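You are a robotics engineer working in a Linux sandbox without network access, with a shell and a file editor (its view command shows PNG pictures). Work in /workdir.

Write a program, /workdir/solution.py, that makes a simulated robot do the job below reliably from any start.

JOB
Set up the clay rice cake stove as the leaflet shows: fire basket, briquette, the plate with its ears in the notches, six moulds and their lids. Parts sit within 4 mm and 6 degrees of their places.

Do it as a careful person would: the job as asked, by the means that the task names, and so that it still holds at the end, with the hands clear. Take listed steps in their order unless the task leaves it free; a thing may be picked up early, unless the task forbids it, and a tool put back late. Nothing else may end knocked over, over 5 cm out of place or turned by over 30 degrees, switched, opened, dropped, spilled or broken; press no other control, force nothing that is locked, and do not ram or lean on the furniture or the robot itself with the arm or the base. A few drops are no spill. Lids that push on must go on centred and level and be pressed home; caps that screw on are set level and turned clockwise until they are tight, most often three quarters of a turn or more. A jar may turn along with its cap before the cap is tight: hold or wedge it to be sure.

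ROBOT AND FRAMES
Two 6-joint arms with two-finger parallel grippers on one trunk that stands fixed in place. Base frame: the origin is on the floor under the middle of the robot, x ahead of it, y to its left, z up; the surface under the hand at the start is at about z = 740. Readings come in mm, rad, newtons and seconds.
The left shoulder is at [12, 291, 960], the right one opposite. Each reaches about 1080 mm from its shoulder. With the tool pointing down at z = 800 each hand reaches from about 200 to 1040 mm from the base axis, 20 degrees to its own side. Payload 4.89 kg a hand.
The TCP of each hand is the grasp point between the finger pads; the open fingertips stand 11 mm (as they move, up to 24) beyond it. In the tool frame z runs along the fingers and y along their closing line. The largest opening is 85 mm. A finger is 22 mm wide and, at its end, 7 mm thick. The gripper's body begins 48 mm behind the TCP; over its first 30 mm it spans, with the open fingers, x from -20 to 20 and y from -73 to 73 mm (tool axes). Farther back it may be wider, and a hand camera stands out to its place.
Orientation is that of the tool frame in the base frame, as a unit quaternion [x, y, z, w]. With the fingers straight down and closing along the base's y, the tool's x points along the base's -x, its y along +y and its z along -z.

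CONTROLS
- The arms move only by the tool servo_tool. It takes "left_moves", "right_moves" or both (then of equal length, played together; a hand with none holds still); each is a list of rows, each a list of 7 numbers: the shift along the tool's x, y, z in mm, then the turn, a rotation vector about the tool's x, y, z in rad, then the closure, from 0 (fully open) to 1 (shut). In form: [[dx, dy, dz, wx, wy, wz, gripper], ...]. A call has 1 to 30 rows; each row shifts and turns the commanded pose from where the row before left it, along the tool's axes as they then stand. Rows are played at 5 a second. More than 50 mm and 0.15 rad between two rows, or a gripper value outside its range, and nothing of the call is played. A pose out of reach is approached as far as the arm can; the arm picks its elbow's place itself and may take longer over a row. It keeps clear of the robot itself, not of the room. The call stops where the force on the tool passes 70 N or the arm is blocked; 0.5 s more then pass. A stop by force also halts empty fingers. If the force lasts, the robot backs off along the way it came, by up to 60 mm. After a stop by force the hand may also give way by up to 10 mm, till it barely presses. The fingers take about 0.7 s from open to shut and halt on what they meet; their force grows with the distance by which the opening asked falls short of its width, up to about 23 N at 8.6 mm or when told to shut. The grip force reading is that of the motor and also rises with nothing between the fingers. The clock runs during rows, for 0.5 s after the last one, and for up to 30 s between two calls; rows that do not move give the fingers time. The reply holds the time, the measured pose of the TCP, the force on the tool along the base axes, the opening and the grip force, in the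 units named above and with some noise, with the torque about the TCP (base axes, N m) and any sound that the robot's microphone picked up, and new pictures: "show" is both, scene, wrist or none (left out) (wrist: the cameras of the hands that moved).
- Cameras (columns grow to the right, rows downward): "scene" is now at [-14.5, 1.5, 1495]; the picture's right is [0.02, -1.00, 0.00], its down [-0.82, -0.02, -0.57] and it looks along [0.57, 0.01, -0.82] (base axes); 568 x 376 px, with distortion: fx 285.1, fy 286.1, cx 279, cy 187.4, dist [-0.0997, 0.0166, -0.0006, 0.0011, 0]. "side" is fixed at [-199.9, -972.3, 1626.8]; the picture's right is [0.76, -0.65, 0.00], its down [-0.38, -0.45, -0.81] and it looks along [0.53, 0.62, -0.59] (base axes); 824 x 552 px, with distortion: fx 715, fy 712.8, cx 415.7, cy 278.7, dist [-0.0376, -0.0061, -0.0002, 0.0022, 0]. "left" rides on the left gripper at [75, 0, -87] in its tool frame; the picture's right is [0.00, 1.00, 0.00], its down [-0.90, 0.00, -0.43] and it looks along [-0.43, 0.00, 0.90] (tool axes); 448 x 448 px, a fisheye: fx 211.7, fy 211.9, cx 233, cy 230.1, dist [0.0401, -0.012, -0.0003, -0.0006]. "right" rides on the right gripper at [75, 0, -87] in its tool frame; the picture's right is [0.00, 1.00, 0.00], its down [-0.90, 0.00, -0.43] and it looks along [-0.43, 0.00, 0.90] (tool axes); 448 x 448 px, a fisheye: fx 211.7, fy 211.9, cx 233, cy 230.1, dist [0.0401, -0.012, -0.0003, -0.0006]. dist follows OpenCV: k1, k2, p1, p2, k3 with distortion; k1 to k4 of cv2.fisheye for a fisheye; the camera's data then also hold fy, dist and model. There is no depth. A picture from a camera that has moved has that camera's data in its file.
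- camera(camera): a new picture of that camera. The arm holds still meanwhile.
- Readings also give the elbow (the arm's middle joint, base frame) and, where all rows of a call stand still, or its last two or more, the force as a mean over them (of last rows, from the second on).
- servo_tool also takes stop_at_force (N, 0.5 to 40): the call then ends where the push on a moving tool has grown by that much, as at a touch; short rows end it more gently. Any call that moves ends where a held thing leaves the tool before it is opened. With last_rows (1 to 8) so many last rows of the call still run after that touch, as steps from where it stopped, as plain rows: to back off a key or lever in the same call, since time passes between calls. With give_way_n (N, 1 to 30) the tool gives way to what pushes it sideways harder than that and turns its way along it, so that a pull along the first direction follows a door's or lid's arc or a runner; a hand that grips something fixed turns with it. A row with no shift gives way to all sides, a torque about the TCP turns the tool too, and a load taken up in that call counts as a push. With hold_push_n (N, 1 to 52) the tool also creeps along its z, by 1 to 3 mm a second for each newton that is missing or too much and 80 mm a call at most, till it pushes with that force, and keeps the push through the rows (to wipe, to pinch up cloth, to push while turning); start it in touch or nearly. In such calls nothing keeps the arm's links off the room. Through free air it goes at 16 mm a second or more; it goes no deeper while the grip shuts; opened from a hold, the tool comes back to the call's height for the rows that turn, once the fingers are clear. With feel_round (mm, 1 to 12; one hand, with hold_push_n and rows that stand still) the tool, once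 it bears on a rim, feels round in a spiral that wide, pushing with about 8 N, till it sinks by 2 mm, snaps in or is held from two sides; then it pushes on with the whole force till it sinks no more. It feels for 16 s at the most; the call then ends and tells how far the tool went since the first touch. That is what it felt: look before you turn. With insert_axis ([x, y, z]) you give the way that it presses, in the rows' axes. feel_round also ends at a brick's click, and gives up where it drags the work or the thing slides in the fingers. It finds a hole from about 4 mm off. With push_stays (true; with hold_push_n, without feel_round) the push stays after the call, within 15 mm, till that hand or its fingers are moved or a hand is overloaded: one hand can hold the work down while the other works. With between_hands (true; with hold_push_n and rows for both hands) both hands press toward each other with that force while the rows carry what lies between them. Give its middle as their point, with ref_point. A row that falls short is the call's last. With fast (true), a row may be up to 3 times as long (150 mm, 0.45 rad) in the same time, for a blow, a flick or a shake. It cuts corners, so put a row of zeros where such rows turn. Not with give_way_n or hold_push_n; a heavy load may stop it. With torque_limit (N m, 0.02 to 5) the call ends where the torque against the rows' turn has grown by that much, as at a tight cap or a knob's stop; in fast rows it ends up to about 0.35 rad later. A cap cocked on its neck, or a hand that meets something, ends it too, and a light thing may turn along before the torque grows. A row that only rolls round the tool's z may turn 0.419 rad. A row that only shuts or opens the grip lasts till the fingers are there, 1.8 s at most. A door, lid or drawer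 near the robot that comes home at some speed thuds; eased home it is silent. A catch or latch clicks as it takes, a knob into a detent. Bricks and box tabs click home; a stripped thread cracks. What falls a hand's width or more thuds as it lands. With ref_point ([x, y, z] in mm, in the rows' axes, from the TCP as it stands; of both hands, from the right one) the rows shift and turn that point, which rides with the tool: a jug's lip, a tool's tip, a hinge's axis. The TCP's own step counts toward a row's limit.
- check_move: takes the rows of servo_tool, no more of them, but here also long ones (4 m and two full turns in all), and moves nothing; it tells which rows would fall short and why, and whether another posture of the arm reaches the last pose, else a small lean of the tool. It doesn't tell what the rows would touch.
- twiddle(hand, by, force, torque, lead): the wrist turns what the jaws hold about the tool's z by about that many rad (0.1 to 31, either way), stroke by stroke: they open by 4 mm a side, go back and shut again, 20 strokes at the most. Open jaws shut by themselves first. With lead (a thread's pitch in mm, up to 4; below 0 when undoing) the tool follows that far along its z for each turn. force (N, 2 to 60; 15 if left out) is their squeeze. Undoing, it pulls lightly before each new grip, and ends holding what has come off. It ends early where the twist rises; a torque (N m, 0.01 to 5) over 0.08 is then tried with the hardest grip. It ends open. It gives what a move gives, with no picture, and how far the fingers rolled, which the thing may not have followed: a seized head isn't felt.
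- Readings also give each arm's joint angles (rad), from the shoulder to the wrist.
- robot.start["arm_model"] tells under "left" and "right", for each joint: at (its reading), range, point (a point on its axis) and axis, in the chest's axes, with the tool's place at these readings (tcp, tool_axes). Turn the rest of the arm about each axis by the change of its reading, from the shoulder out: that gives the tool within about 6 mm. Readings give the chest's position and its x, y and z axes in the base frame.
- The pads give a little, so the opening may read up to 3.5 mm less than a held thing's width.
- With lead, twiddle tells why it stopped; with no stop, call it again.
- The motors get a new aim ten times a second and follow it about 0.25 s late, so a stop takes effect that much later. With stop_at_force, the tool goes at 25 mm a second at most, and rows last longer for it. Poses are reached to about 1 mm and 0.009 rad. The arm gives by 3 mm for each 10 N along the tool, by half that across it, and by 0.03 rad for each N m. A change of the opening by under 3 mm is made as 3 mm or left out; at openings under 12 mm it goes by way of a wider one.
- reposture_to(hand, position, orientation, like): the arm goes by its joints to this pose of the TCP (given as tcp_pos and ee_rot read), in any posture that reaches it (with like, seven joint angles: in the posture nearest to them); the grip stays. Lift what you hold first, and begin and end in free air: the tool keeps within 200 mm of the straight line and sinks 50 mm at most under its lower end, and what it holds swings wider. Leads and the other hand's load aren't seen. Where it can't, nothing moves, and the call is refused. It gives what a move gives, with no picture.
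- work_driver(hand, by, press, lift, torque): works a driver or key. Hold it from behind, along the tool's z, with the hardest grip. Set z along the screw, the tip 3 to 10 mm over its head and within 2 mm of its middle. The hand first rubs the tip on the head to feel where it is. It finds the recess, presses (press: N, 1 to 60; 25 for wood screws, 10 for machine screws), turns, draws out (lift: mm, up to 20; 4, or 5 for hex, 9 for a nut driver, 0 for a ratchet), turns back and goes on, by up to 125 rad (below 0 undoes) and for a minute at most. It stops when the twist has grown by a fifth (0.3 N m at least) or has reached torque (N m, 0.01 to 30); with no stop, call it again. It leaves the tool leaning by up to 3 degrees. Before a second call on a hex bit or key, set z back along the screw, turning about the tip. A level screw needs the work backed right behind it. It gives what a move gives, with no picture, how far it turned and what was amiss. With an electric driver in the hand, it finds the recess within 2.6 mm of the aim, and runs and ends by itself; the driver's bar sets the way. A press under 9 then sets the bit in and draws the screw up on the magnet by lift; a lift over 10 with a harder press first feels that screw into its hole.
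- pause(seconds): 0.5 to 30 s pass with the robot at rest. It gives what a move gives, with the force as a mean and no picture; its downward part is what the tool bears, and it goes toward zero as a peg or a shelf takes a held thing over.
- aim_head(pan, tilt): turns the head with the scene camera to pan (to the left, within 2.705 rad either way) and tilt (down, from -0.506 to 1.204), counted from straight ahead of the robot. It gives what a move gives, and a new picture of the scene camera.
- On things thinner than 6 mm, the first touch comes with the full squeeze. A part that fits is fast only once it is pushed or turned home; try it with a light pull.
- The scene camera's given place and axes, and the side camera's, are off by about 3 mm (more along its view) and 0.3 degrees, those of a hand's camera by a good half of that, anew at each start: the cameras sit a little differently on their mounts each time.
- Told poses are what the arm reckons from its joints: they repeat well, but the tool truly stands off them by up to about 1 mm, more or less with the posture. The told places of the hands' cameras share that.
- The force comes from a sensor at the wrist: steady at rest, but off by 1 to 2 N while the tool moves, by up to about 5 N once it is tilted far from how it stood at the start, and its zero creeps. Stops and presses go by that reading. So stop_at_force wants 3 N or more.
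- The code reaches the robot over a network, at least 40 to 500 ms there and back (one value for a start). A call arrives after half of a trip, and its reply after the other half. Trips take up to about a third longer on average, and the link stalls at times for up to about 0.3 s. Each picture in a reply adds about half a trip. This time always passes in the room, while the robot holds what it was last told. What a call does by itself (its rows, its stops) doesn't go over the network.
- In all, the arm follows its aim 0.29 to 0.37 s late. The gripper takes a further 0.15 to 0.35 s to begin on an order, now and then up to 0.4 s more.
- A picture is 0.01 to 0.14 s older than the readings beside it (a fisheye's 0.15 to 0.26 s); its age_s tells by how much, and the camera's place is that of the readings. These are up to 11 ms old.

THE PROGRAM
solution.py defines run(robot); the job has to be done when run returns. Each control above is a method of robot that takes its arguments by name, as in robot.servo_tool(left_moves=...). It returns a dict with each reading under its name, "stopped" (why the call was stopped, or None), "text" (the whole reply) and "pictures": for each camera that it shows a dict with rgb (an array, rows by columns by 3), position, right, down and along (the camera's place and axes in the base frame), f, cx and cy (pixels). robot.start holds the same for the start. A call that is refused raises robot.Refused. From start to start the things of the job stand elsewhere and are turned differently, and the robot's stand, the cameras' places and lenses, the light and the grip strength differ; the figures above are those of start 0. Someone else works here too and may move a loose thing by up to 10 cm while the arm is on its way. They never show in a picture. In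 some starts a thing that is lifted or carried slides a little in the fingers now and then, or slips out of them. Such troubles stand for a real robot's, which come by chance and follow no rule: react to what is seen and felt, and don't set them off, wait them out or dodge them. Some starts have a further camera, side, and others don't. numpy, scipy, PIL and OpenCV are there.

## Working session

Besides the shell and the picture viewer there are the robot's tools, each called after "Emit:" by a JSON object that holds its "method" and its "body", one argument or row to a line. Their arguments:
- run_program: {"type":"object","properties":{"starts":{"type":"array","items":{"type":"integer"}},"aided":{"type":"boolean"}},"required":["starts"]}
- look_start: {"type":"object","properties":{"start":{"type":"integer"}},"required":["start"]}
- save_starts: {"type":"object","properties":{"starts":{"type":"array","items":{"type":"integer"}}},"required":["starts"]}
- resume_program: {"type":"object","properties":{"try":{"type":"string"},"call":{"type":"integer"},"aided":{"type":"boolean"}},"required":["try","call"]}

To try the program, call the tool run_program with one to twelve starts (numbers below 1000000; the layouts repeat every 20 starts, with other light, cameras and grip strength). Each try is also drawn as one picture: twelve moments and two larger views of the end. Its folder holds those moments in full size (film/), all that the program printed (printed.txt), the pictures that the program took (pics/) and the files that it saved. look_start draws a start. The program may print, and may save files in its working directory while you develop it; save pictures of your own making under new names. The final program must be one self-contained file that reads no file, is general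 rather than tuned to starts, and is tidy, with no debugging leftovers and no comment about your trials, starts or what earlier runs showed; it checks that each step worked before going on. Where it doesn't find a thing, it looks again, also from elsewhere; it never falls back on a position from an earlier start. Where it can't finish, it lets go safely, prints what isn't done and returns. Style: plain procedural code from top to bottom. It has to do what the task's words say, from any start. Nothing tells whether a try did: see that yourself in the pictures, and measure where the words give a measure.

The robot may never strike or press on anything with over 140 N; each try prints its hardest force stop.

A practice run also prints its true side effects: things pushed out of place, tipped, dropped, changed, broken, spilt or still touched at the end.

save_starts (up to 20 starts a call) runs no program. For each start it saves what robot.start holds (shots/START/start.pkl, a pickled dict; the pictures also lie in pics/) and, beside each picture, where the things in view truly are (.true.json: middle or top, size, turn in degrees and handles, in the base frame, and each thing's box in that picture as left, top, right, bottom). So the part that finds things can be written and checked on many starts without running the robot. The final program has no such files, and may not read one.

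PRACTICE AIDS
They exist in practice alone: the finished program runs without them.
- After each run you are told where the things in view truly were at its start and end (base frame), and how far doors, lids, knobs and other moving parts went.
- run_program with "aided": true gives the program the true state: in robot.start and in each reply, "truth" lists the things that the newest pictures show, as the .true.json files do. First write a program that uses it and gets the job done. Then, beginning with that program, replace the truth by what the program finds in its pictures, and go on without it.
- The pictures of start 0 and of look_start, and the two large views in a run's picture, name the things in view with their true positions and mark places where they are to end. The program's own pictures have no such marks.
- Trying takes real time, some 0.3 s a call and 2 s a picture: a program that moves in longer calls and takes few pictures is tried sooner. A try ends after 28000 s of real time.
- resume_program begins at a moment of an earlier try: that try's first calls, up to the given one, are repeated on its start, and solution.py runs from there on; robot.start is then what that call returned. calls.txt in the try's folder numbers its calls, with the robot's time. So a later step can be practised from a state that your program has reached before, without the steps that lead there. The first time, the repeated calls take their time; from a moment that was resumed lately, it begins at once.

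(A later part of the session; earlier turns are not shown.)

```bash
    tool_in_part = invert(load["pose"])
    options = [(cost + wrist_of(job, hand, pose @ tool_in_part)[1], pose) for cost, pose in poses]
    return ranked(options, lambda pose: crowding(job, hand, shift(z=3) @ pose @ tool_in_part,
                                                 (grip.narrow, grip.width), job["parts"]))


def plan_grasp(job, hand, part, seat):
    """The grip, and the part's pose in the hand, that suit both the taking and the putting down."""
    kind, tilt = part["kind"], tilt_of(part["pose"])
    rest = dict(job, parts=all_but(job, part))
    spot = free_spot(rest, hand, kind, part["pose"][:3, 3])
    heading = np.degrees(np.arctan2(part["pose"][1, 2], part["pose"][0, 2])) * (tilt > 1)
    pose = part["pose"] if kind == "plate" else realign(turn(z=heading) @ turn(y=tilt), part["pose"])
    most_tilt = 0 if kind == "plate" else 90 if tilt > 140 or part["pose"][2, 3] > TABLE + 40 else 30 + 20 * (kind == "lid")
    options = []
    for grip in GRIPS[kind]:
        if not grip.tilts[0] <= tilt <= grip.tilts[1]:
            continue
        for pitch in range(-170, 181, 10) if tilt > UPRIGHT else (0, -15, 15, -30, 30, -42, 42):
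            for depth in grip.depths:
                tool = (shift(0, grip.radius, grip.height) @ turn(x=-grip.wall) @ turn(y=pitch) @ DOWN
                        @ shift(z=depth - tip_reach(grip.width)))
                if distance_to(kind, apply(tool, hand_points(grip.width + 6)))[0].min() < 0.5:
                    continue
                for yaw in range(0, 360, 15):
                    if tilt > UPRIGHT and abs((pose @ turn(z=yaw))[2, 1]) > 0.4:
                        continue
                    strain = wrist_of(job, hand, pose @ turn(z=yaw) @ tool)[1] + 4 * (grip.depths[0] - depth)
                    for wide in (grip.wide, grip.narrow):
                        in_hand = invert(turn(z=yaw * (kind == "plate")) @ tool)
                        load = {"kind": kind, "grip": grip, "pose": in_hand, "most tilt": most_tilt}
                        options.append((strain + 25 * (wide < grip.wide), (load, pose @ turn(z=yaw) @ tool, wide)))
    place_costs = {}

    def further_cost(option):
        load, tool, wide = option
        cost = crowding(job, hand, tool, (wide, load["grip"].width), rest["parts"])
        key = load["pose"].tobytes()
        if cost < np.inf and key not in place_costs:
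            direct = placings(rest, hand, load, seat, spot) if tilt <= UPRIGHT else []
            via_table = [] if direct else placings(rest, hand, load, None, spot)
            place_costs[key] = direct[0][0] if direct else 100 + via_table[0][0] if via_table else np.inf
        return cost + place_costs.get(key, 0)

    for _, (load, tool, wide) in ranked(options, further_cost)[:20]:
        if in_reach(job, hand, [tool @ shift(z=-HOVER), tool]):
            return dict(load, direct=tilt <= UPRIGHT), tool, wide
    return None


# ---------------------------------------------------------------- taking and placing

def take(job, hand, part, load, tool, wide):
    """Look at a part from close by, grip it and lift it; tells whether the hand holds it."""
    kind, planned = part["kind"], part["pose"]
    job["opening"][hand] = wide
    if not travel(job, hand, tool @ shift(z=-HOVER)):
        return False
    view = look(job, hand)
    if part["views"]:
        part["pose"], quality = rate_pose(kind, planned, part["views"] + [view] * 2, all_but(job, part), (5, 3, 2, 2))
        there = quality > 0.25 and colour_match(view, kind, part["pose"], all_but(job, part))[0] > 0.6
    else:
        part["range"] = np.inf
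        there = any(part is other for other in update_parts(job, view))
    if not there:
        forget(job, part)
        return False
    pose = part["pose"] if kind == "plate" else realign(planned, part["pose"])
    tool = pose @ invert(planned) @ tool
    if apart(pose, planned) > 15 or np.isinf(crowding(job, hand, tool, (wide,), all_but(job, part))):
        return False
    above = tool @ shift(z=-HOVER + 5)
    reached = move(job, hand, [above, tool], 10.0, stop_at_force=6)
    if reached:
        set_fingers(job, hand, 0)
    forget(job, part)
    if not reached or abs(opening_of(job, hand) - load["grip"].width - 1) > 4.5:
        set_fingers(job, hand, wide)
        move(job, hand, [above])
        return False
    load["width"] = opening_of(job, hand)
    job["suspects"].pop()
    job["load"] = load
    move(job, hand, [shift(z=25) @ tool], 15.0)
    return check_load(job, hand) is not None


def check_load(job, hand):
    """See how the part lies in the hand; gives the picture, or None once the hand is empty."""
    load = job["load"]
    view = look(job, hand)
    tool = tool_pose(job, hand)
    expected = tool @ load["pose"]
    if abs(opening_of(job, hand) - load["width"]) > 3.5 or opening_of(job, hand) < 2.5:
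        print(f"The {load['kind']} has slipped out of the hand; looking for it.")
        job["suspects"].append(expected[:3, 3])
        job["load"] = None
        return None
    pads = tool @ shift(z=tip_reach(load["width"]) - 8)
    fits = [fit(load["kind"], shift(z=-slide) @ expected, [view], IN_HAND, job["parts"], frame=pads)
            for slide in (0, 5)]
    pose, support, _ = max(fits, key=lambda entry: entry[1])
    if support < 0.4:
        let_go(job, hand)
        return None
    load["pose"] = invert(tool) @ (pose if load["kind"] == "plate" else realign(expected, pose))
    return view


def release(job, hand):
    """Open the fingers and draw them off the part."""
    set_fingers(job, hand, job["load"]["grip"].narrow)
    job["load"] = None
    move(job, hand, [job["aim"][hand] @ shift(z=-HOVER)], 25.0)


def lower(job, hand, goal):
    """Go down to a pose and a little beyond until the part touches; gives how far above the pose that was."""
    above = shift(z=max(job["aim"][hand][2, 3] - goal[2, 3] - 2, 8)) @ goal
    move(job, hand, [above] + [shift(z=z) @ goal for z in np.arange(8, -9, -2.0)], 10.0, stop_at_force=4)
    return tool_pose(job, hand)[2, 3] - goal[2, 3]


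def let_go(job, hand):
    """Set the held part down on whatever is under it, and note the place."""
    load, tool = job["load"], job["aim"][hand]
    lowest = apply(tool @ load["pose"], SHAPES[load["kind"]]["curves"][:, :3])[:, 2].min()
    lower(job, hand, shift(z=TABLE - lowest) @ tool)
    job["suspects"].append((tool_pose(job, hand) @ load["pose"])[:3, 3])
    release(job, hand)


def carry(job, hand, seat):
    """Carry the held part to above its seat, or with none above a free spot; gives the pose that it is to get."""
    load = job["load"]
    spot = free_spot(job, hand, load["kind"], (job["aim"][hand] @ load["pose"])[:3, 3])
    for _, pose in placings(job, hand, load, seat, spot)[:12]:
        rise = max(40 if load["kind"] == "lid" else 25, TABLE + 135 - pose[2, 3]) if seat else 25
        tool = pose @ invert(load["pose"])
        if in_reach(job, hand, [shift(z=rise) @ tool, tool]):
            travel(job, hand, shift(z=rise) @ tool, load)
            return pose
    return None


def stand_on_table(job, hand):
    """Set the held part down on a free spot, as upright as the hand can."""
    pose = carry(job, hand, None)
    if check_load(job, hand) is None:
        return
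    if pose is not None and apart(tool_pose(job, hand) @ job["load"]["pose"], pose) < 15:
        move(job, hand, [shift(z=20) @ pose @ invert(job["load"]["pose"])], 15.0)
    let_go(job, hand)


def put(job, hand, seat):
    """Bring the held part to its seat, feel it home and let it go; tells whether it got so far."""
    load, bias = job["load"], np.zeros(2)
    pose = carry(job, hand, seat)
    for _ in range(3 if pose is not None else 0):
        offset = invert(seat_pose(job, seat)) @ pose
        view = check_load(job, hand)
        if view is None:
            return False
        held = tool_pose(job, hand) @ load["pose"]
        if apart(held, pose) > 15:
            break
        if not follow_stove(job, view, [new_part(load["kind"], held)]):
            job["stove moved"] = True
            break
        pose = seat_pose(job, seat) @ offset
        goal, above = pose @ invert(load["pose"]), job["aim"][hand]
        gap = lower(job, hand, shift(*bias) @ goal)
        if abs(opening_of(job, hand) - load["width"]) < 3.5 and gap < 3.5:
            release(job, hand)
            return True
        bias = np.clip(bias + (goal - tool_pose(job, hand))[:2, 3], -3, 3)
        move(job, hand, [shift(z=above[2, 3] - job["aim"][hand][2, 3]) @ job["aim"][hand]], 15.0)
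    stand_on_table(job, hand)
    return False


def in_seat(job, views, seat):
    """The pose of the part in a seat if the pictures show it sitting right, else None."""
    kind, target = seat[0], seat_pose(job, seat)
    others = all_but(job, seated(job, seat))
    pose, support, _ = fit(kind, target, views, LEVEL, others, (6, 4, 2.5, 2))
    colours = np.mean([colour_match(view, kind, pose, others)[0] for view in views])
    turned = abs(yaw_of(invert(target) @ pose)) * (kind == "plate")
    tilt = tilt_of(fit(kind, pose, views, NEARLY, others, (4, 2.5, 2))[0]) * (kind != "lid")
    if support < 0.5 or colours < 0.8 or apart(pose, target) > 3.2 or max(turned, tilt) > 4.5:
        return None
    return pose if kind == "plate" else shift(*(pose - target)[:2, 3]) @ target


def fill_seat(job, seat):
    """One try at getting a part into its seat."""
    kind, brazier = seat[0], job["parts"][0]
    if job.pop("stove moved", False):
        refind_stove(job, job["hand"])
    search(job, kind)
    if not loose(job, kind):
        raise Stuck(f"no loose {kind} is to be seen")
    part = min(loose(job, kind), key=lambda part: apart(part["pose"], brazier["pose"]) + 400 * part["failures"]
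               - 300 * bool(part["views"]))
    job["headroom"] = max(SHAPES[other["kind"]]["height"] for other in loose(job))
    for hand in ("right", "left") if kind in ("mould", "lid") else ("left", "right"):
        use(job, hand)
        plan = plan_grasp(job, hand, part, seat)
        if plan:
            break
    if not plan or not take(job, hand, part, *plan):
        part["failures"] += not plan
        return
    if not job["load"]["direct"]:
        stand_on_table(job, hand)
    elif put(job, hand, seat):
        pose = in_seat(job, [look(job, hand)], seat)
        if pose is None:
            pose = in_seat(job, [look_down(job, hand, seat_pose(job, seat)[:3, 3] + [40, 0, 0], 180)], seat)
        if pose is None:
            print(f"The {kind} doesn't sit right; taking it again.")
            job["suspects"].append(seat_pose(job, seat)[:3, 3])
        else:
            job["parts"].append(dict(new_part(kind, pose), seat=seat))


def review(job, kind):
    """Look over all the moulds or lids together, and give up the seats where one has come adrift."""
    hand = job["hand"]
    view = look_down(job, hand, job["parts"][0]["pose"][:3, 3], 210)
    follow_stove(job, view, [])
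    for seat in [(kind, number) for number in range(COUNT[kind])]:
        spot = seat_pose(job, seat)[:3, 3]
        if in_seat(job, [view], seat) is None and in_seat(job, [look_down(job, hand, spot, 180)], seat) is None:
            forget(job, seated(job, seat))


def empty_seats(job):
    """The seats still to fill, in the leaflet's order; of the plate's holes, those far from the right hand first."""
    plate = seated(job, ("plate", 0))
    holes = np.argsort(-apply(plate["pose"], np.c_[hole_centres(), np.zeros(6)])[:, 1]) if plate else range(6)
    seats = [(kind, int(number)) for kind, count in COUNT.items() for number in (holes if count > 1 else [0])]
    return [seat for seat in seats if not seated(job, seat)]


def run(robot):
    hands = ("left", "right")
    job = {"robot": robot, "reading": robot.start, "parts": [], "suspects": [], "mount": {}, "hand": "left",
           "load": None, "headroom": SHAPES["plate"]["height"], "opening": dict.fromkeys(hands, FULL_OPENING),
           "shoulder": {hand: np.add(robot.start["chest position"], robot.start["arm_model"][hand]["point"][0])
                        for hand in hands}}
    job["aim"] = {hand: tool_pose(job, hand) for hand in hands}
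    job["ground"] = map_ground([make_view(robot.start["pictures"][hand], FULL_OPENING) for hand in hands], [])
    try:
        survey(job)
        for _ in range(40):
            if not empty_seats(job):
                break
            kind, number = empty_seats(job)[0]
            fill_seat(job, (kind, number))
            if COUNT[kind] > 1 and all(seat[0] != kind for seat in empty_seats(job)):
                review(job, kind)
    except (Stuck, robot.Refused) as trouble:
        print("Stopping:", trouble)
    if job["load"]:
        let_go(job, job["hand"])
    for hand in hands:
        park(job, hand)
    left = collections.Counter(kind for kind, _ in empty_seats(job))
    print("Not in place: " + ", ".join(f"{count} x {kind}" for kind, count in left.items()) if left
          else "The stove is set up.")
EOF
python3 - <<'EOF'
s=open('/workdir/src/a_geo.py').read()
s=s.replace('import cv2\n','import collections\nimport functools\n\nimport cv2\n').replace('from scipy.spatial import cKDTree\n','')
s=s.replace('''GRID = 0.25
''','''GRID = 0.25


class Stuck(Exception):
    """The job can't go on."""
''')
open('/workdir/src/a_geo.py','w').write(s)
EOF
cat > dev/hooks.py <<'EOF'


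# ======================= development hooks (not part of the final program)
import pickle as _pk, time as _tm
np.set_printoptions(precision=1, suppress=True, linewidth=200)
_N = {'fire basket': 'basket', 'charcoal briquette': 'briquette', 'mould plate': 'plate', 'clay mould': 'mould', 'clay lid': 'lid', 'clay brazier': 'brazier'}
_LOG = []; _J = {}; _SH = []
def _log(*a):
    _LOG.append('%6.1f ' % _J['job']['reading']['clock'] + ' '.join(str(x) for x in a))
def _terr(job, kind, pose):
    c = apply(pose, [0, 0, SHAPES[kind]['height'] / 2])
    T = [t for t in job['reading'].get('truth') or [] if _N.get(t['name']) == kind]
    if not T: return 'no truth'
    t = min(T, key=lambda t: np.linalg.norm(c - t['centre']))
    return 'err %s tilt %.0f/%s' % (c - t['centre'], tilt_of(pose), t['tilt']) + (' yaw %.1f' % ((yaw_of(pose) - t['yaw'] + 90) % 180 - 90) if kind in ('plate', 'brazier') else '')
def _wrap(name, after):
    f = globals()[name]
    def g(*a, **k):
        t = _tm.process_time(); r = f(*a, **k)
        try: after(r, _tm.process_time() - t, *a, **k)
        except Exception as e: _LOG.append('hook error %s %r' % (name, e))
        return r
    globals()[name] = g
_survey = survey
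def survey(job):
    _J['job'] = job; _survey(job)
    _log('survey', collections.Counter(p['kind'] for p in job['parts']), _terr(job, 'brazier', job['parts'][0]['pose']))
_wrap('move', lambda r, t, job, hand, goals, *a, **k: _log('   move', hand, r, len(goals), split(goals[-1]), 'top %.0f' % max(g[2, 3] for g in goals), 'miss', split(tool_pose(job, hand)) - split(goals[-1]), 'F', job['reading'][hand + '_contact_force'], 'op', opening_of(job, hand), (job['reading']['stopped'] or '')[:90]))
_wrap('look', lambda r, t, job, hand: _SH.append((job['reading']['clock'], hand, job['reading']['pictures'][hand], job['reading'].get('truth'), tool_pose(job, hand), opening_of(job, hand), job['mount'].get(hand), [dict(p, views=bool(p['views'])) for p in job['parts']])))
_wrap('measure_brazier', lambda r, t, job, hand: _log('mount', hand, job['mount'][hand][:3, 3], Rotation.from_matrix(job['mount'][hand][:3, :3]).as_rotvec(degrees=True) * 10, _terr(job, 'brazier', job['parts'][0]['pose'])))
_wrap('plan_grasp', lambda r, t, job, hand, part, seat: _log('PLAN', seat, hand, part['pose'][:3, 3], 'tilt %.0f' % tilt_of(part['pose']), r and (split(r[1]), r[2], r[0]['direct']), 'cpu %.1f' % t))
_wrap('in_reach', lambda r, t, job, hand, poses: r or _log('   out of reach', split(poses[-1])))
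_wrap('take', lambda r, t, job, hand, part, *a: _log('take', r, part['pose'][:3, 3], 'cpu %.1f' % t))
_wrap('check_load', lambda r, t, job, hand: _log('  load', r is not None and (job['load']['pose'][:3, 3], job['load']['pose'][:2, 2] * 57.3, _terr(job, job['load']['kind'], tool_pose(job, hand) @ job['load']['pose']), 'sup %.2f' % _J['sup'])))
_wrap('fit', lambda r, t, *a, **k: _J.update(sup=r[1], sups=(_J.get('sups', []) + [round(r[1], 2)])[-2:]))
_wrap('follow_stove', lambda r, t, job, view, load: _log('  stove', r, 'sup %.2f' % _J['sup'], _terr(job, *[(seated(job, ('plate', 0)) or job['parts'][0])[k] for k in ('kind', 'pose')])))
_wrap('lower', lambda r, t, job, hand, goal: _log('  gap %.1f' % r))
_wrap('in_seat', lambda r, t, job, views, seat: _log('  seat', seat, r is not None and ((r - seat_pose(job, seat))[:2, 3], _terr(job, seat[0], r)), _J['sups'], 'target', _terr(job, seat[0], seat_pose(job, seat))))
_wrap('lying_part', lambda r, t, kind, spot, views, others: _log('  lying', kind, spot, r[0][:3, 3], 'q %.2f' % r[1], _terr(_J['job'], kind, r[0]), 'cpu %.1f' % t))
_wrap('inspect', lambda r, t, job, spot: _log('INSPECT', spot, 'missing', missing(job), 'farther', r))
_wrap('forget', lambda r, t, job, part: _log('   forget', part['kind'], part['pose'][:3, 3]))
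_wrap('refind_stove', lambda r, t, job, hand: _log('REFIND', _terr(job, 'brazier', job['parts'][0]['pose'])))
_wrap('let_go', lambda r, t, job, hand: _log('LET GO'))
#EXTRA
_run = run
def run(robot):
    try:
        _run(robot)
    finally:
        open('log.txt', 'w').write('\n'.join(_LOG) + '\n')
        _pk.dump(_SH, open('shots.pkl', 'wb'))
EOF
cat > dev/build.sh <<'EOF'
#!/bin/bash
# build.sh [dev [extra.py]]
cd /workdir
python3 - "$@" <<'PY'
import sys,glob
s='\n\n\n'.join(open(f).read().strip('\n') for f in sorted(glob.glob('src/[a-z]_*.py')))+'\n'
if len(sys.argv)>1:
    s+=open('dev/hooks.py').read().replace('#EXTRA',open(sys.argv[2]).read() if len(sys.argv)>2 else '')
open('solution.py','w').write(s); compile(s,'solution.py','exec'); print(s.count('\n'),'lines')
PY
EOF
chmod +x dev/build.sh; dev/build.sh dev
```

```text
1434 lines
```

```bash
cd /workdir && ls -la . src dev runs && cat src/a_geo.py
```

```text
.:
total 104
drwxr-xr-x  8 agent agent  4096 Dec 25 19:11 .
drwxr-xr-x 22 root  root   4096 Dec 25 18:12 ..
drwxr-xr-x  2 agent agent  4096 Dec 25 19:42 dev
drwxr-xr-x  2 agent agent  4096 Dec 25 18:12 pics
drwxr-xr-x 11 agent agent  4096 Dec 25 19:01 runs
drwxr-xr-x 22 agent agent  4096 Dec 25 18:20 shots
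-rw-r--r--  1 agent agent 70757 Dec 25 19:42 solution.py
drwxr-xr-x  2 agent agent  4096 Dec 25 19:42 src
drwxr-xr-x  3 agent agent  4096 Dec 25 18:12 start0

dev:
total 12980
drwxr-xr-x 2 agent agent    4096 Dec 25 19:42 .
drwxr-xr-x 8 agent agent    4096 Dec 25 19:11 ..
-rw-r--r-- 1 agent agent 2348297 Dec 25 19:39 a.png
-rw-r--r-- 1 agent agent    6219 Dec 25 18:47 aided1.py
-rw-r--r-- 1 agent agent   85904 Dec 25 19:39 b.png
-rwxr-xr-x 1 agent agent     408 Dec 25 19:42 build.sh
-rw-r--r-- 1 agent agent 3260500 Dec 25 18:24 c.png
-rw-r--r-- 1 agent agent    1198 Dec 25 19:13 cal.py
-rw-r--r-- 1 agent agent    4626 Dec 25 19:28 cal2.py
-rw-r--r-- 1 agent agent 1694945 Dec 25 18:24 d.png
-rw-r--r-- 1 agent agent    2808 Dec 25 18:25 geo.py
-rw-r--r-- 1 agent agent    4132 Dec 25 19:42 hooks.py
-rw-r--r-- 1 agent agent    1567 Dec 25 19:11 lib.py
-rw-r--r-- 1 agent agent     526 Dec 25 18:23 mos.py
-rw-r--r-- 1 agent agent     850 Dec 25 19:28 mounts.pkl
-rw-r--r-- 1 agent agent 1645179 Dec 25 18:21 scenes0.png
-rw-r--r-- 1 agent agent 1776262 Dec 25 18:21 scenes12.png
-rw-r--r-- 1 agent agent  581384 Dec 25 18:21 scenes18.png
-rw-r--r-- 1 agent agent 1757770 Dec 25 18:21 scenes6.png
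-rw-r--r-- 1 agent agent     466 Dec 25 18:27 t1.py
-rw-r--r-- 1 agent agent     275 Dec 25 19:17 t10.py
-rw-r--r-- 1 agent agent    1934 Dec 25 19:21 t11.py
-rw-r--r-- 1 agent agent    1991 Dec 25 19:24 t12.py
-rw-r--r-- 1 agent agent     907 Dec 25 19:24 t13.py
-rw-r--r-- 1 agent agent     998 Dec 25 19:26 t14.py
-rw-r--r-- 1 agent agent    1918 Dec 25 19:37 t15.py
-rw-r--r-- 1 agent agent    1033 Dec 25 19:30 t16.py
-rw-r--r-- 1 agent agent    1506 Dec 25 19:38 t17.py
-rw-r--r-- 1 agent agent    1530 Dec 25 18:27 t2.py
-rw-r--r-- 1 agent agent     608 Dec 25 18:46 t3.py
-rw-r--r-- 1 agent agent    1672 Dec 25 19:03 t4.py
-rw-r--r-- 1 agent agent     353 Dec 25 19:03 t5.py
-rw-r--r-- 1 agent agent     467 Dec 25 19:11 t6.py
-rw-r--r-- 1 agent agent     711 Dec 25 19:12 t7.py
-rw-r--r-- 1 agent agent     447 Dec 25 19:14 t8.py
-rw-r--r-- 1 agent agent     730 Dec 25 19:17 t9.py

runs:
total 44
drwxr-xr-x 11 agent agent 4096 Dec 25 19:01 .
drwxr-xr-x  8 agent agent 4096 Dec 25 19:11 ..
drwxr-xr-x  4 agent agent 4096 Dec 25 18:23 002_start0
drwxr-xr-x  4 agent agent 4096 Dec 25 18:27 003_start0
drwxr-xr-x  4 agent agent 4096 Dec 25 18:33 004_start0
drwxr-xr-x  4 agent agent 4096 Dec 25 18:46 005_start0
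drwxr-xr-x  4 agent agent 4096 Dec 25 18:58 006_start1
drwxr-xr-x  4 agent agent 4096 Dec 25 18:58 006_start10
drwxr-xr-x  4 agent agent 4096 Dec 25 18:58 006_start13
drwxr-xr-x  4 agent agent 4096 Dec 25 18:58 006_start9
drwxr-xr-x  4 agent agent 4096 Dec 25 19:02 007_start0

src:
total 84
drwxr-xr-x 2 agent agent  4096 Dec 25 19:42 .
drwxr-xr-x 8 agent agent  4096 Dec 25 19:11 ..
-rw-r--r-- 1 agent agent 11266 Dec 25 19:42 a_geo.py
-rw-r--r-- 1 agent agent 20280 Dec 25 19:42 b_see.py
-rw-r--r-- 1 agent agent  8932 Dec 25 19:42 c_move.py
-rw-r--r-- 1 agent agent  9605 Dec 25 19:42 d_find.py
-rw-r--r-- 1 agent agent 16545 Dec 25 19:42 e_work.py
"""Set up the clay rice cake stove: fire basket, briquette, plate, six moulds, six lids.

Every part is found in the cameras' pictures by its colours and located by fitting its outline.
The left arm builds the stove, the right arm sets the moulds and lids. Each part is looked at
before it is gripped, in the hand, and in its place; one that is lost or sits badly is taken again.
Lengths are in mm, angles in degrees, poses are 4 x 4 matrices in the base frame.
"""
import collections
import functools

import cv2
import numpy as np
from scipy import ndimage
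from scipy.spatial.transform import Rotation

TABLE = 740.0
WOOD, CLAY, BROWN, BLACK, PALE = range(5)

# Half sections of the parts: radius, height over the foot, colour of the face up to the next corner.
SECTIONS = {
    "brazier": [(0, 0, CLAY), (92, 0, CLAY), (96, 30, CLAY), (125.6, 116, CLAY), (124.2, 118, CLAY),
                (114, 118, CLAY), (113.4, 103, BROWN), (102, 103, BROWN), (46, 47, BROWN), (45, 44, BROWN),
                (29.6, 44, BROWN), (29.6, 10, BROWN), (0, 10, BROWN)],
    "basket": [(0, 0, BLACK), (42, 0, BLACK), (48.5, 34, BLACK), (47.2, 34, BLACK), (40.9, 4, BLACK),
               (0, 4, BLACK)],
    "briquette": [(0, 0, BLACK), (28.4, 0, BLACK), (28.4, 44, BLACK), (0, 44, BLACK)],
    "plate": [(0, 0, BROWN), (15.2, 0, BROWN), (15.2, 49, BROWN), (13, 51, BROWN), (0, 51, BROWN)],
    "mould": [(0, 0, CLAY), (17.5, 0, CLAY), (22.5, 8, CLAY), (23, 17, CLAY), (28.3, 17, CLAY), (28.7, 29.3, CLAY),
              (24.1, 30, BROWN), (19, 14, BROWN), (14, 5, BROWN), (0, 4, BROWN)],
    "lid": [(0, 0, CLAY), (20, 0, CLAY), (21.5, 6, CLAY), (28.1, 8.3, CLAY), (7, 16, CLAY), (8.2, 20, CLAY),
            (8.2, 33, CLAY), (6.5, 35, CLAY), (0, 35, CLAY)],
}
CREASES = {"brazier": [10], "basket": [3, 4], "briquette": [2]}
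PLATE_RADIUS, PLATE_THICK, EAR_REACH, EAR_HALF = 111.5, 10.0, 133.4, 15.0
HOLE_RADIUS, HOLE_RING = 25.3, 72.2
NOTCH_HALF, LEDGE = 17.5, 103.0
GRID = 0.25


class Stuck(Exception):
    """The job can't go on."""


# ---------------------------------------------------------------- poses

def shift(x=0.0, y=0.0, z=0.0):
    pose = np.eye(4)
    pose[:3, 3] = x, y, z
    return pose


def turn(x=0.0, y=0.0, z=0.0):
    """A turn by a rotation vector in degrees."""
    pose = np.eye(4)
    pose[:3, :3] = Rotation.from_rotvec([x, y, z], degrees=True).as_matrix()
    return pose


def invert(pose):
    return np.linalg.inv(pose)


def apply(pose, points):
    return np.asarray(points, float) @ pose[:3, :3].T + pose[:3, 3]


def unit(vectors):
    return vectors / (np.linalg.norm(vectors, axis=-1, keepdims=True) + 1e-12)


def tilt_of(pose):
    return np.degrees(np.arccos(np.clip(pose[2, 2], -1, 1)))


def yaw_of(pose):
    """The turn about the vertical that is left when the tilt is taken out."""
    return np.degrees(np.arctan2(pose[1, 0] - pose[0, 1], pose[0, 0] + pose[1, 1]))


def apart(a, b):
    """Level distance between two poses."""
    return np.hypot(*(a[:2, 3] - b[:2, 3]))


def circle(radius, z, count, x=0.0, y=0.0):
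    """Points of a level circle and their tangents, six numbers to a row."""
    a = (np.arange(count) + 0.5) * 2 * np.pi / count
    return np.c_[x + radius * np.cos(a), y + radius * np.sin(a), np.full(count, z), -np.sin(a), np.cos(a), 0 * a]


def line(start, end, count):
    start, end = np.array(start, float), np.array(end, float)
    along = (np.arange(count)[:, None] + 0.5) / count
    return np.c_[start + along * (end - start), np.tile(unit(end - start), (count, 1))]


# ---------------------------------------------------------------- shapes of the parts

def hole_centres():
    """The plate's six holes in its own frame, whose x runs through the ears."""
    a = np.radians(30 + 60 * np.arange(6))
    return np.c_[HOLE_RING * np.cos(a), HOLE_RING * np.sin(a)]


def build_shape(kind):
    """A part's table of signed distances and colours, and the curves that may show as edges."""
    section = np.array(SECTIONS[kind], float)
    radius, height = section[:, :2].max(0)
    cells = np.stack(np.meshgrid(np.arange(0, radius + 30, GRID), np.arange(-30, height + 30, GRID),
                                 indexing="ij"), -1)
    nearest = np.full(cells.shape[:2], 1e9)
    colour = np.zeros(cells.shape[:2], int)
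    inside = np.zeros(cells.shape[:2], bool)
    for a, b in zip(section[:-1], section[1:]):
        side, offset = b[:2] - a[:2], cells - a[:2]
        gap = np.linalg.norm(offset - np.clip(offset @ side / (side @ side), 0, 1)[..., None] * side, axis=-1)
        colour[gap < nearest] = a[2]
        nearest = np.minimum(nearest, gap)
        if side[1]:
            spans = (a[1] > cells[..., 1]) != (b[1] > cells[..., 1])
            inside ^= spans & (offset[..., 0] < offset[..., 1] * side[0] / side[1])
    curves = [circle(r, z, int(np.clip(2 * r, 16, 120))) for r, z, _ in section if r > 0]
    creases = []
    if kind == "plate":
        for z, into in ((0, curves), (PLATE_THICK, creases)):
            into.append(circle(PLATE_RADIUS, z, 120))
            into += [circle(HOLE_RADIUS, z, 32, x, y) for x, y in hole_centres()]
            for s in (-1, 1):
                into.append(line((s * EAR_REACH, -EAR_HALF, z), (s * EAR_REACH, EAR_HALF, z), 8))
                into += [line((s * 112, y, z), (s * EAR_REACH, y, z), 8) for y in (-EAR_HALF, EAR_HALF)]
        radius = EAR_REACH
    if kind == "brazier":
        creases += [line((s * 115, y, 118), (s * 122, y, 118), 8) for s in (-1, 1) for y in (-NOTCH_HALF, NOTCH_HALF)]
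    creases += [circle(*section[corner, :2], 60) for corner in CREASES.get(kind, ())]
    return {"distance": np.where(inside, -nearest, nearest), "colour": colour, "section": section,
            "curves": np.vstack(curves), "creases": np.vstack(creases + [np.zeros((0, 6))]),
            "radius": radius, "height": height, "size": np.hypot(radius, height / 2) + 1}


SHAPES = {kind: build_shape(kind) for kind in SECTIONS}


def distance_to(kind, points):
    """Signed distance from points in a part's frame to its surface, and the colour there."""
    shape = SHAPES[kind]
    x, y, z = np.abs(points[:, 0]), np.abs(points[:, 1]), points[:, 2]
    r = np.hypot(x, y)
    i = np.minimum(r / GRID + 0.5, shape["colour"].shape[0] - 1).astype(int)
    j = np.clip((z + 30) / GRID + 0.5, 0, shape["colour"].shape[1] - 1).astype(int)
    beyond = np.hypot(r - i * GRID, z + 30 - j * GRID)
    gap = shape["distance"][i, j]
    gap = np.where(beyond > GRID, np.hypot(gap, beyond), gap)
    if kind == "brazier":
        gap = np.maximum(gap, np.minimum(NOTCH_HALF - y, z - LEDGE))
    if kind == "plate":
        flat = np.minimum(r - PLATE_RADIUS, np.maximum(x - EAR_REACH, y - EAR_HALF))
        for hx, hy in hole_centres()[:2]:
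            flat = np.maximum(flat, HOLE_RADIUS - np.hypot(x - hx, y - hy))
        gap = np.minimum(gap, np.maximum(flat, np.abs(z - PLATE_THICK / 2) - PLATE_THICK / 2))
    return gap, shape["colour"][i, j]


def trace(kind, eye, directions):
    """Cast rays in a part's frame: the depth of each hit (inf for a miss) and its colour (-1)."""
    shape = SHAPES[kind]
    middle = np.array([0, 0, shape["height"] / 2]) - eye
    mid_depth = directions @ middle
    chord = shape["size"] ** 2 - (middle @ middle - mid_depth ** 2)
    half = np.sqrt(np.maximum(chord, 0))
    depth, end = np.maximum(mid_depth - half, 0), mid_depth + half
    colour = np.full(len(directions), -1)
    live = np.flatnonzero(chord > 0)
    for _ in range(90):
        if not len(live):
            break
        gap, met = distance_to(kind, eye + directions[live] * depth[live, None])
        hit = gap < 0.02
        colour[live[hit]] = met[hit]
        depth[live] += np.where(hit, 0, np.maximum(gap, 0.3))
        live = live[~hit & (depth[live] < end[live])]
    return np.where(colour >= 0, depth, np.inf), colour


def render(parts, eye, directions):
    """Cast rays at several parts: the depth and colour of each ray's first hit."""
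    depth, colour = np.full(len(directions), np.inf), np.full(len(directions), -1)
    for part in parts:
        back = invert(part["pose"])
        met_depth, met = trace(part["kind"], apply(back, eye), directions @ back[:3, :3].T)
        colour, depth = np.where(met_depth < depth, met, colour), np.minimum(depth, met_depth)
    return depth, colour


def flanks(kind, eye):
    """Points where a round part's smooth faces turn away from the eye, with their tangents."""
    rows = [np.zeros(6)]
    section = SHAPES[kind]["section"]
    for a, b in zip(section[:-1, :2], section[1:, :2]):
        dr, dz = b - a
        if abs(dz) < 4:
            continue
        count = int(np.ceil(np.hypot(dr, dz) / 4))
        for r, z in a + (np.arange(count)[:, None] + 0.5) / count * (b - a):
            cosine = (r - dr / dz * (z - eye[2])) / (np.hypot(eye[0], eye[1]) + 1e-9)
            if abs(cosine) < 1:
                for phi in np.arctan2(eye[1], eye[0]) + np.arccos(cosine) * np.array([-1, 1]):
                    rows.append([r * np.cos(phi), r * np.sin(phi), z, dr * np.cos(phi), dr * np.sin(phi), dz])
    return np.array(rows)[1:]


def outline(kind, eye):
    """A part's edges as seen from an eye in its frame.

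    Gives the points, the way across each edge, and the colours on the near and far side (-1: none).
    """
    shape = SHAPES[kind]
    rows = np.vstack([shape["creases"], shape["curves"], flanks(kind, eye)])
    points, sight = rows[:, :3], rows[:, :3] - eye
    across = unit(np.cross(rows[:, 3:], sight))
    depth, colour = trace(kind, eye, unit(np.vstack([sight - 0.4 * across, sight + 0.4 * across])))
    depth = np.minimum(depth.reshape(2, -1), 1e6) - np.linalg.norm(sight, axis=1)
    colour = colour.reshape(2, -1)
    swap = depth[1] < depth[0]
    near, far = np.where(swap, colour[::-1], colour)
    crease = np.arange(len(rows)) < len(shape["creases"])
    seen = (depth.min(0) > -5) & (depth.min(0) < 2) & (crease | (near != far))
    return points[seen], np.where(swap[:, None], -across, across)[seen], near[seen], far[seen]


# ---------------------------------------------------------------- shape of the hand

def tip_reach(opening):
    """How far the fingertips stand beyond the TCP."""
    return float(np.interp(opening, [0, 17, 29, 42, 59, 72, 85], [23.6, 23.9, 23.4, 21.9, 18.9, 15.5, 10.5]))


def hand_boxes(opening):
    """The fingers, their links, the body and the camera, as boxes (x, y and z ranges) in the tool frame."""
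    g, t = opening / 2, tip_reach(opening)
    half = [(11, g, g + 7.5, t - 12, t), (11, g, g + 13, t - 30, t - 12), (14, g, g + 26, t - 45, t - 30),
            (20, max(g - 12, 0), g + 34, -48, t - 45), (20, 0, 25, -95, -48), (20, 25, max(g + 32, 63), -95, -48),
            (38, 0, 20, -140, -70), (38, 20, 45, -140, -70)]
    boxes = [(-x, x, s * y0, s * y1, z0, z1) for x, y0, y1, z0, z1 in half for s in (-1, 1)]
    return boxes + [(38, 95, -22, 22, -125, -72)]


def box_points(box, spacing):
    """Points on the faces of a box."""
    axes = [np.linspace(a, b, int(np.ceil(abs(b - a) / spacing)) + 1) for a, b in np.reshape(box, (3, 2))]
    points = np.stack(np.meshgrid(*axes, indexing="ij"), -1).reshape(-1, 3)
    return points[(points == box[0::2]).any(1) | (points == box[1::2]).any(1)]
```

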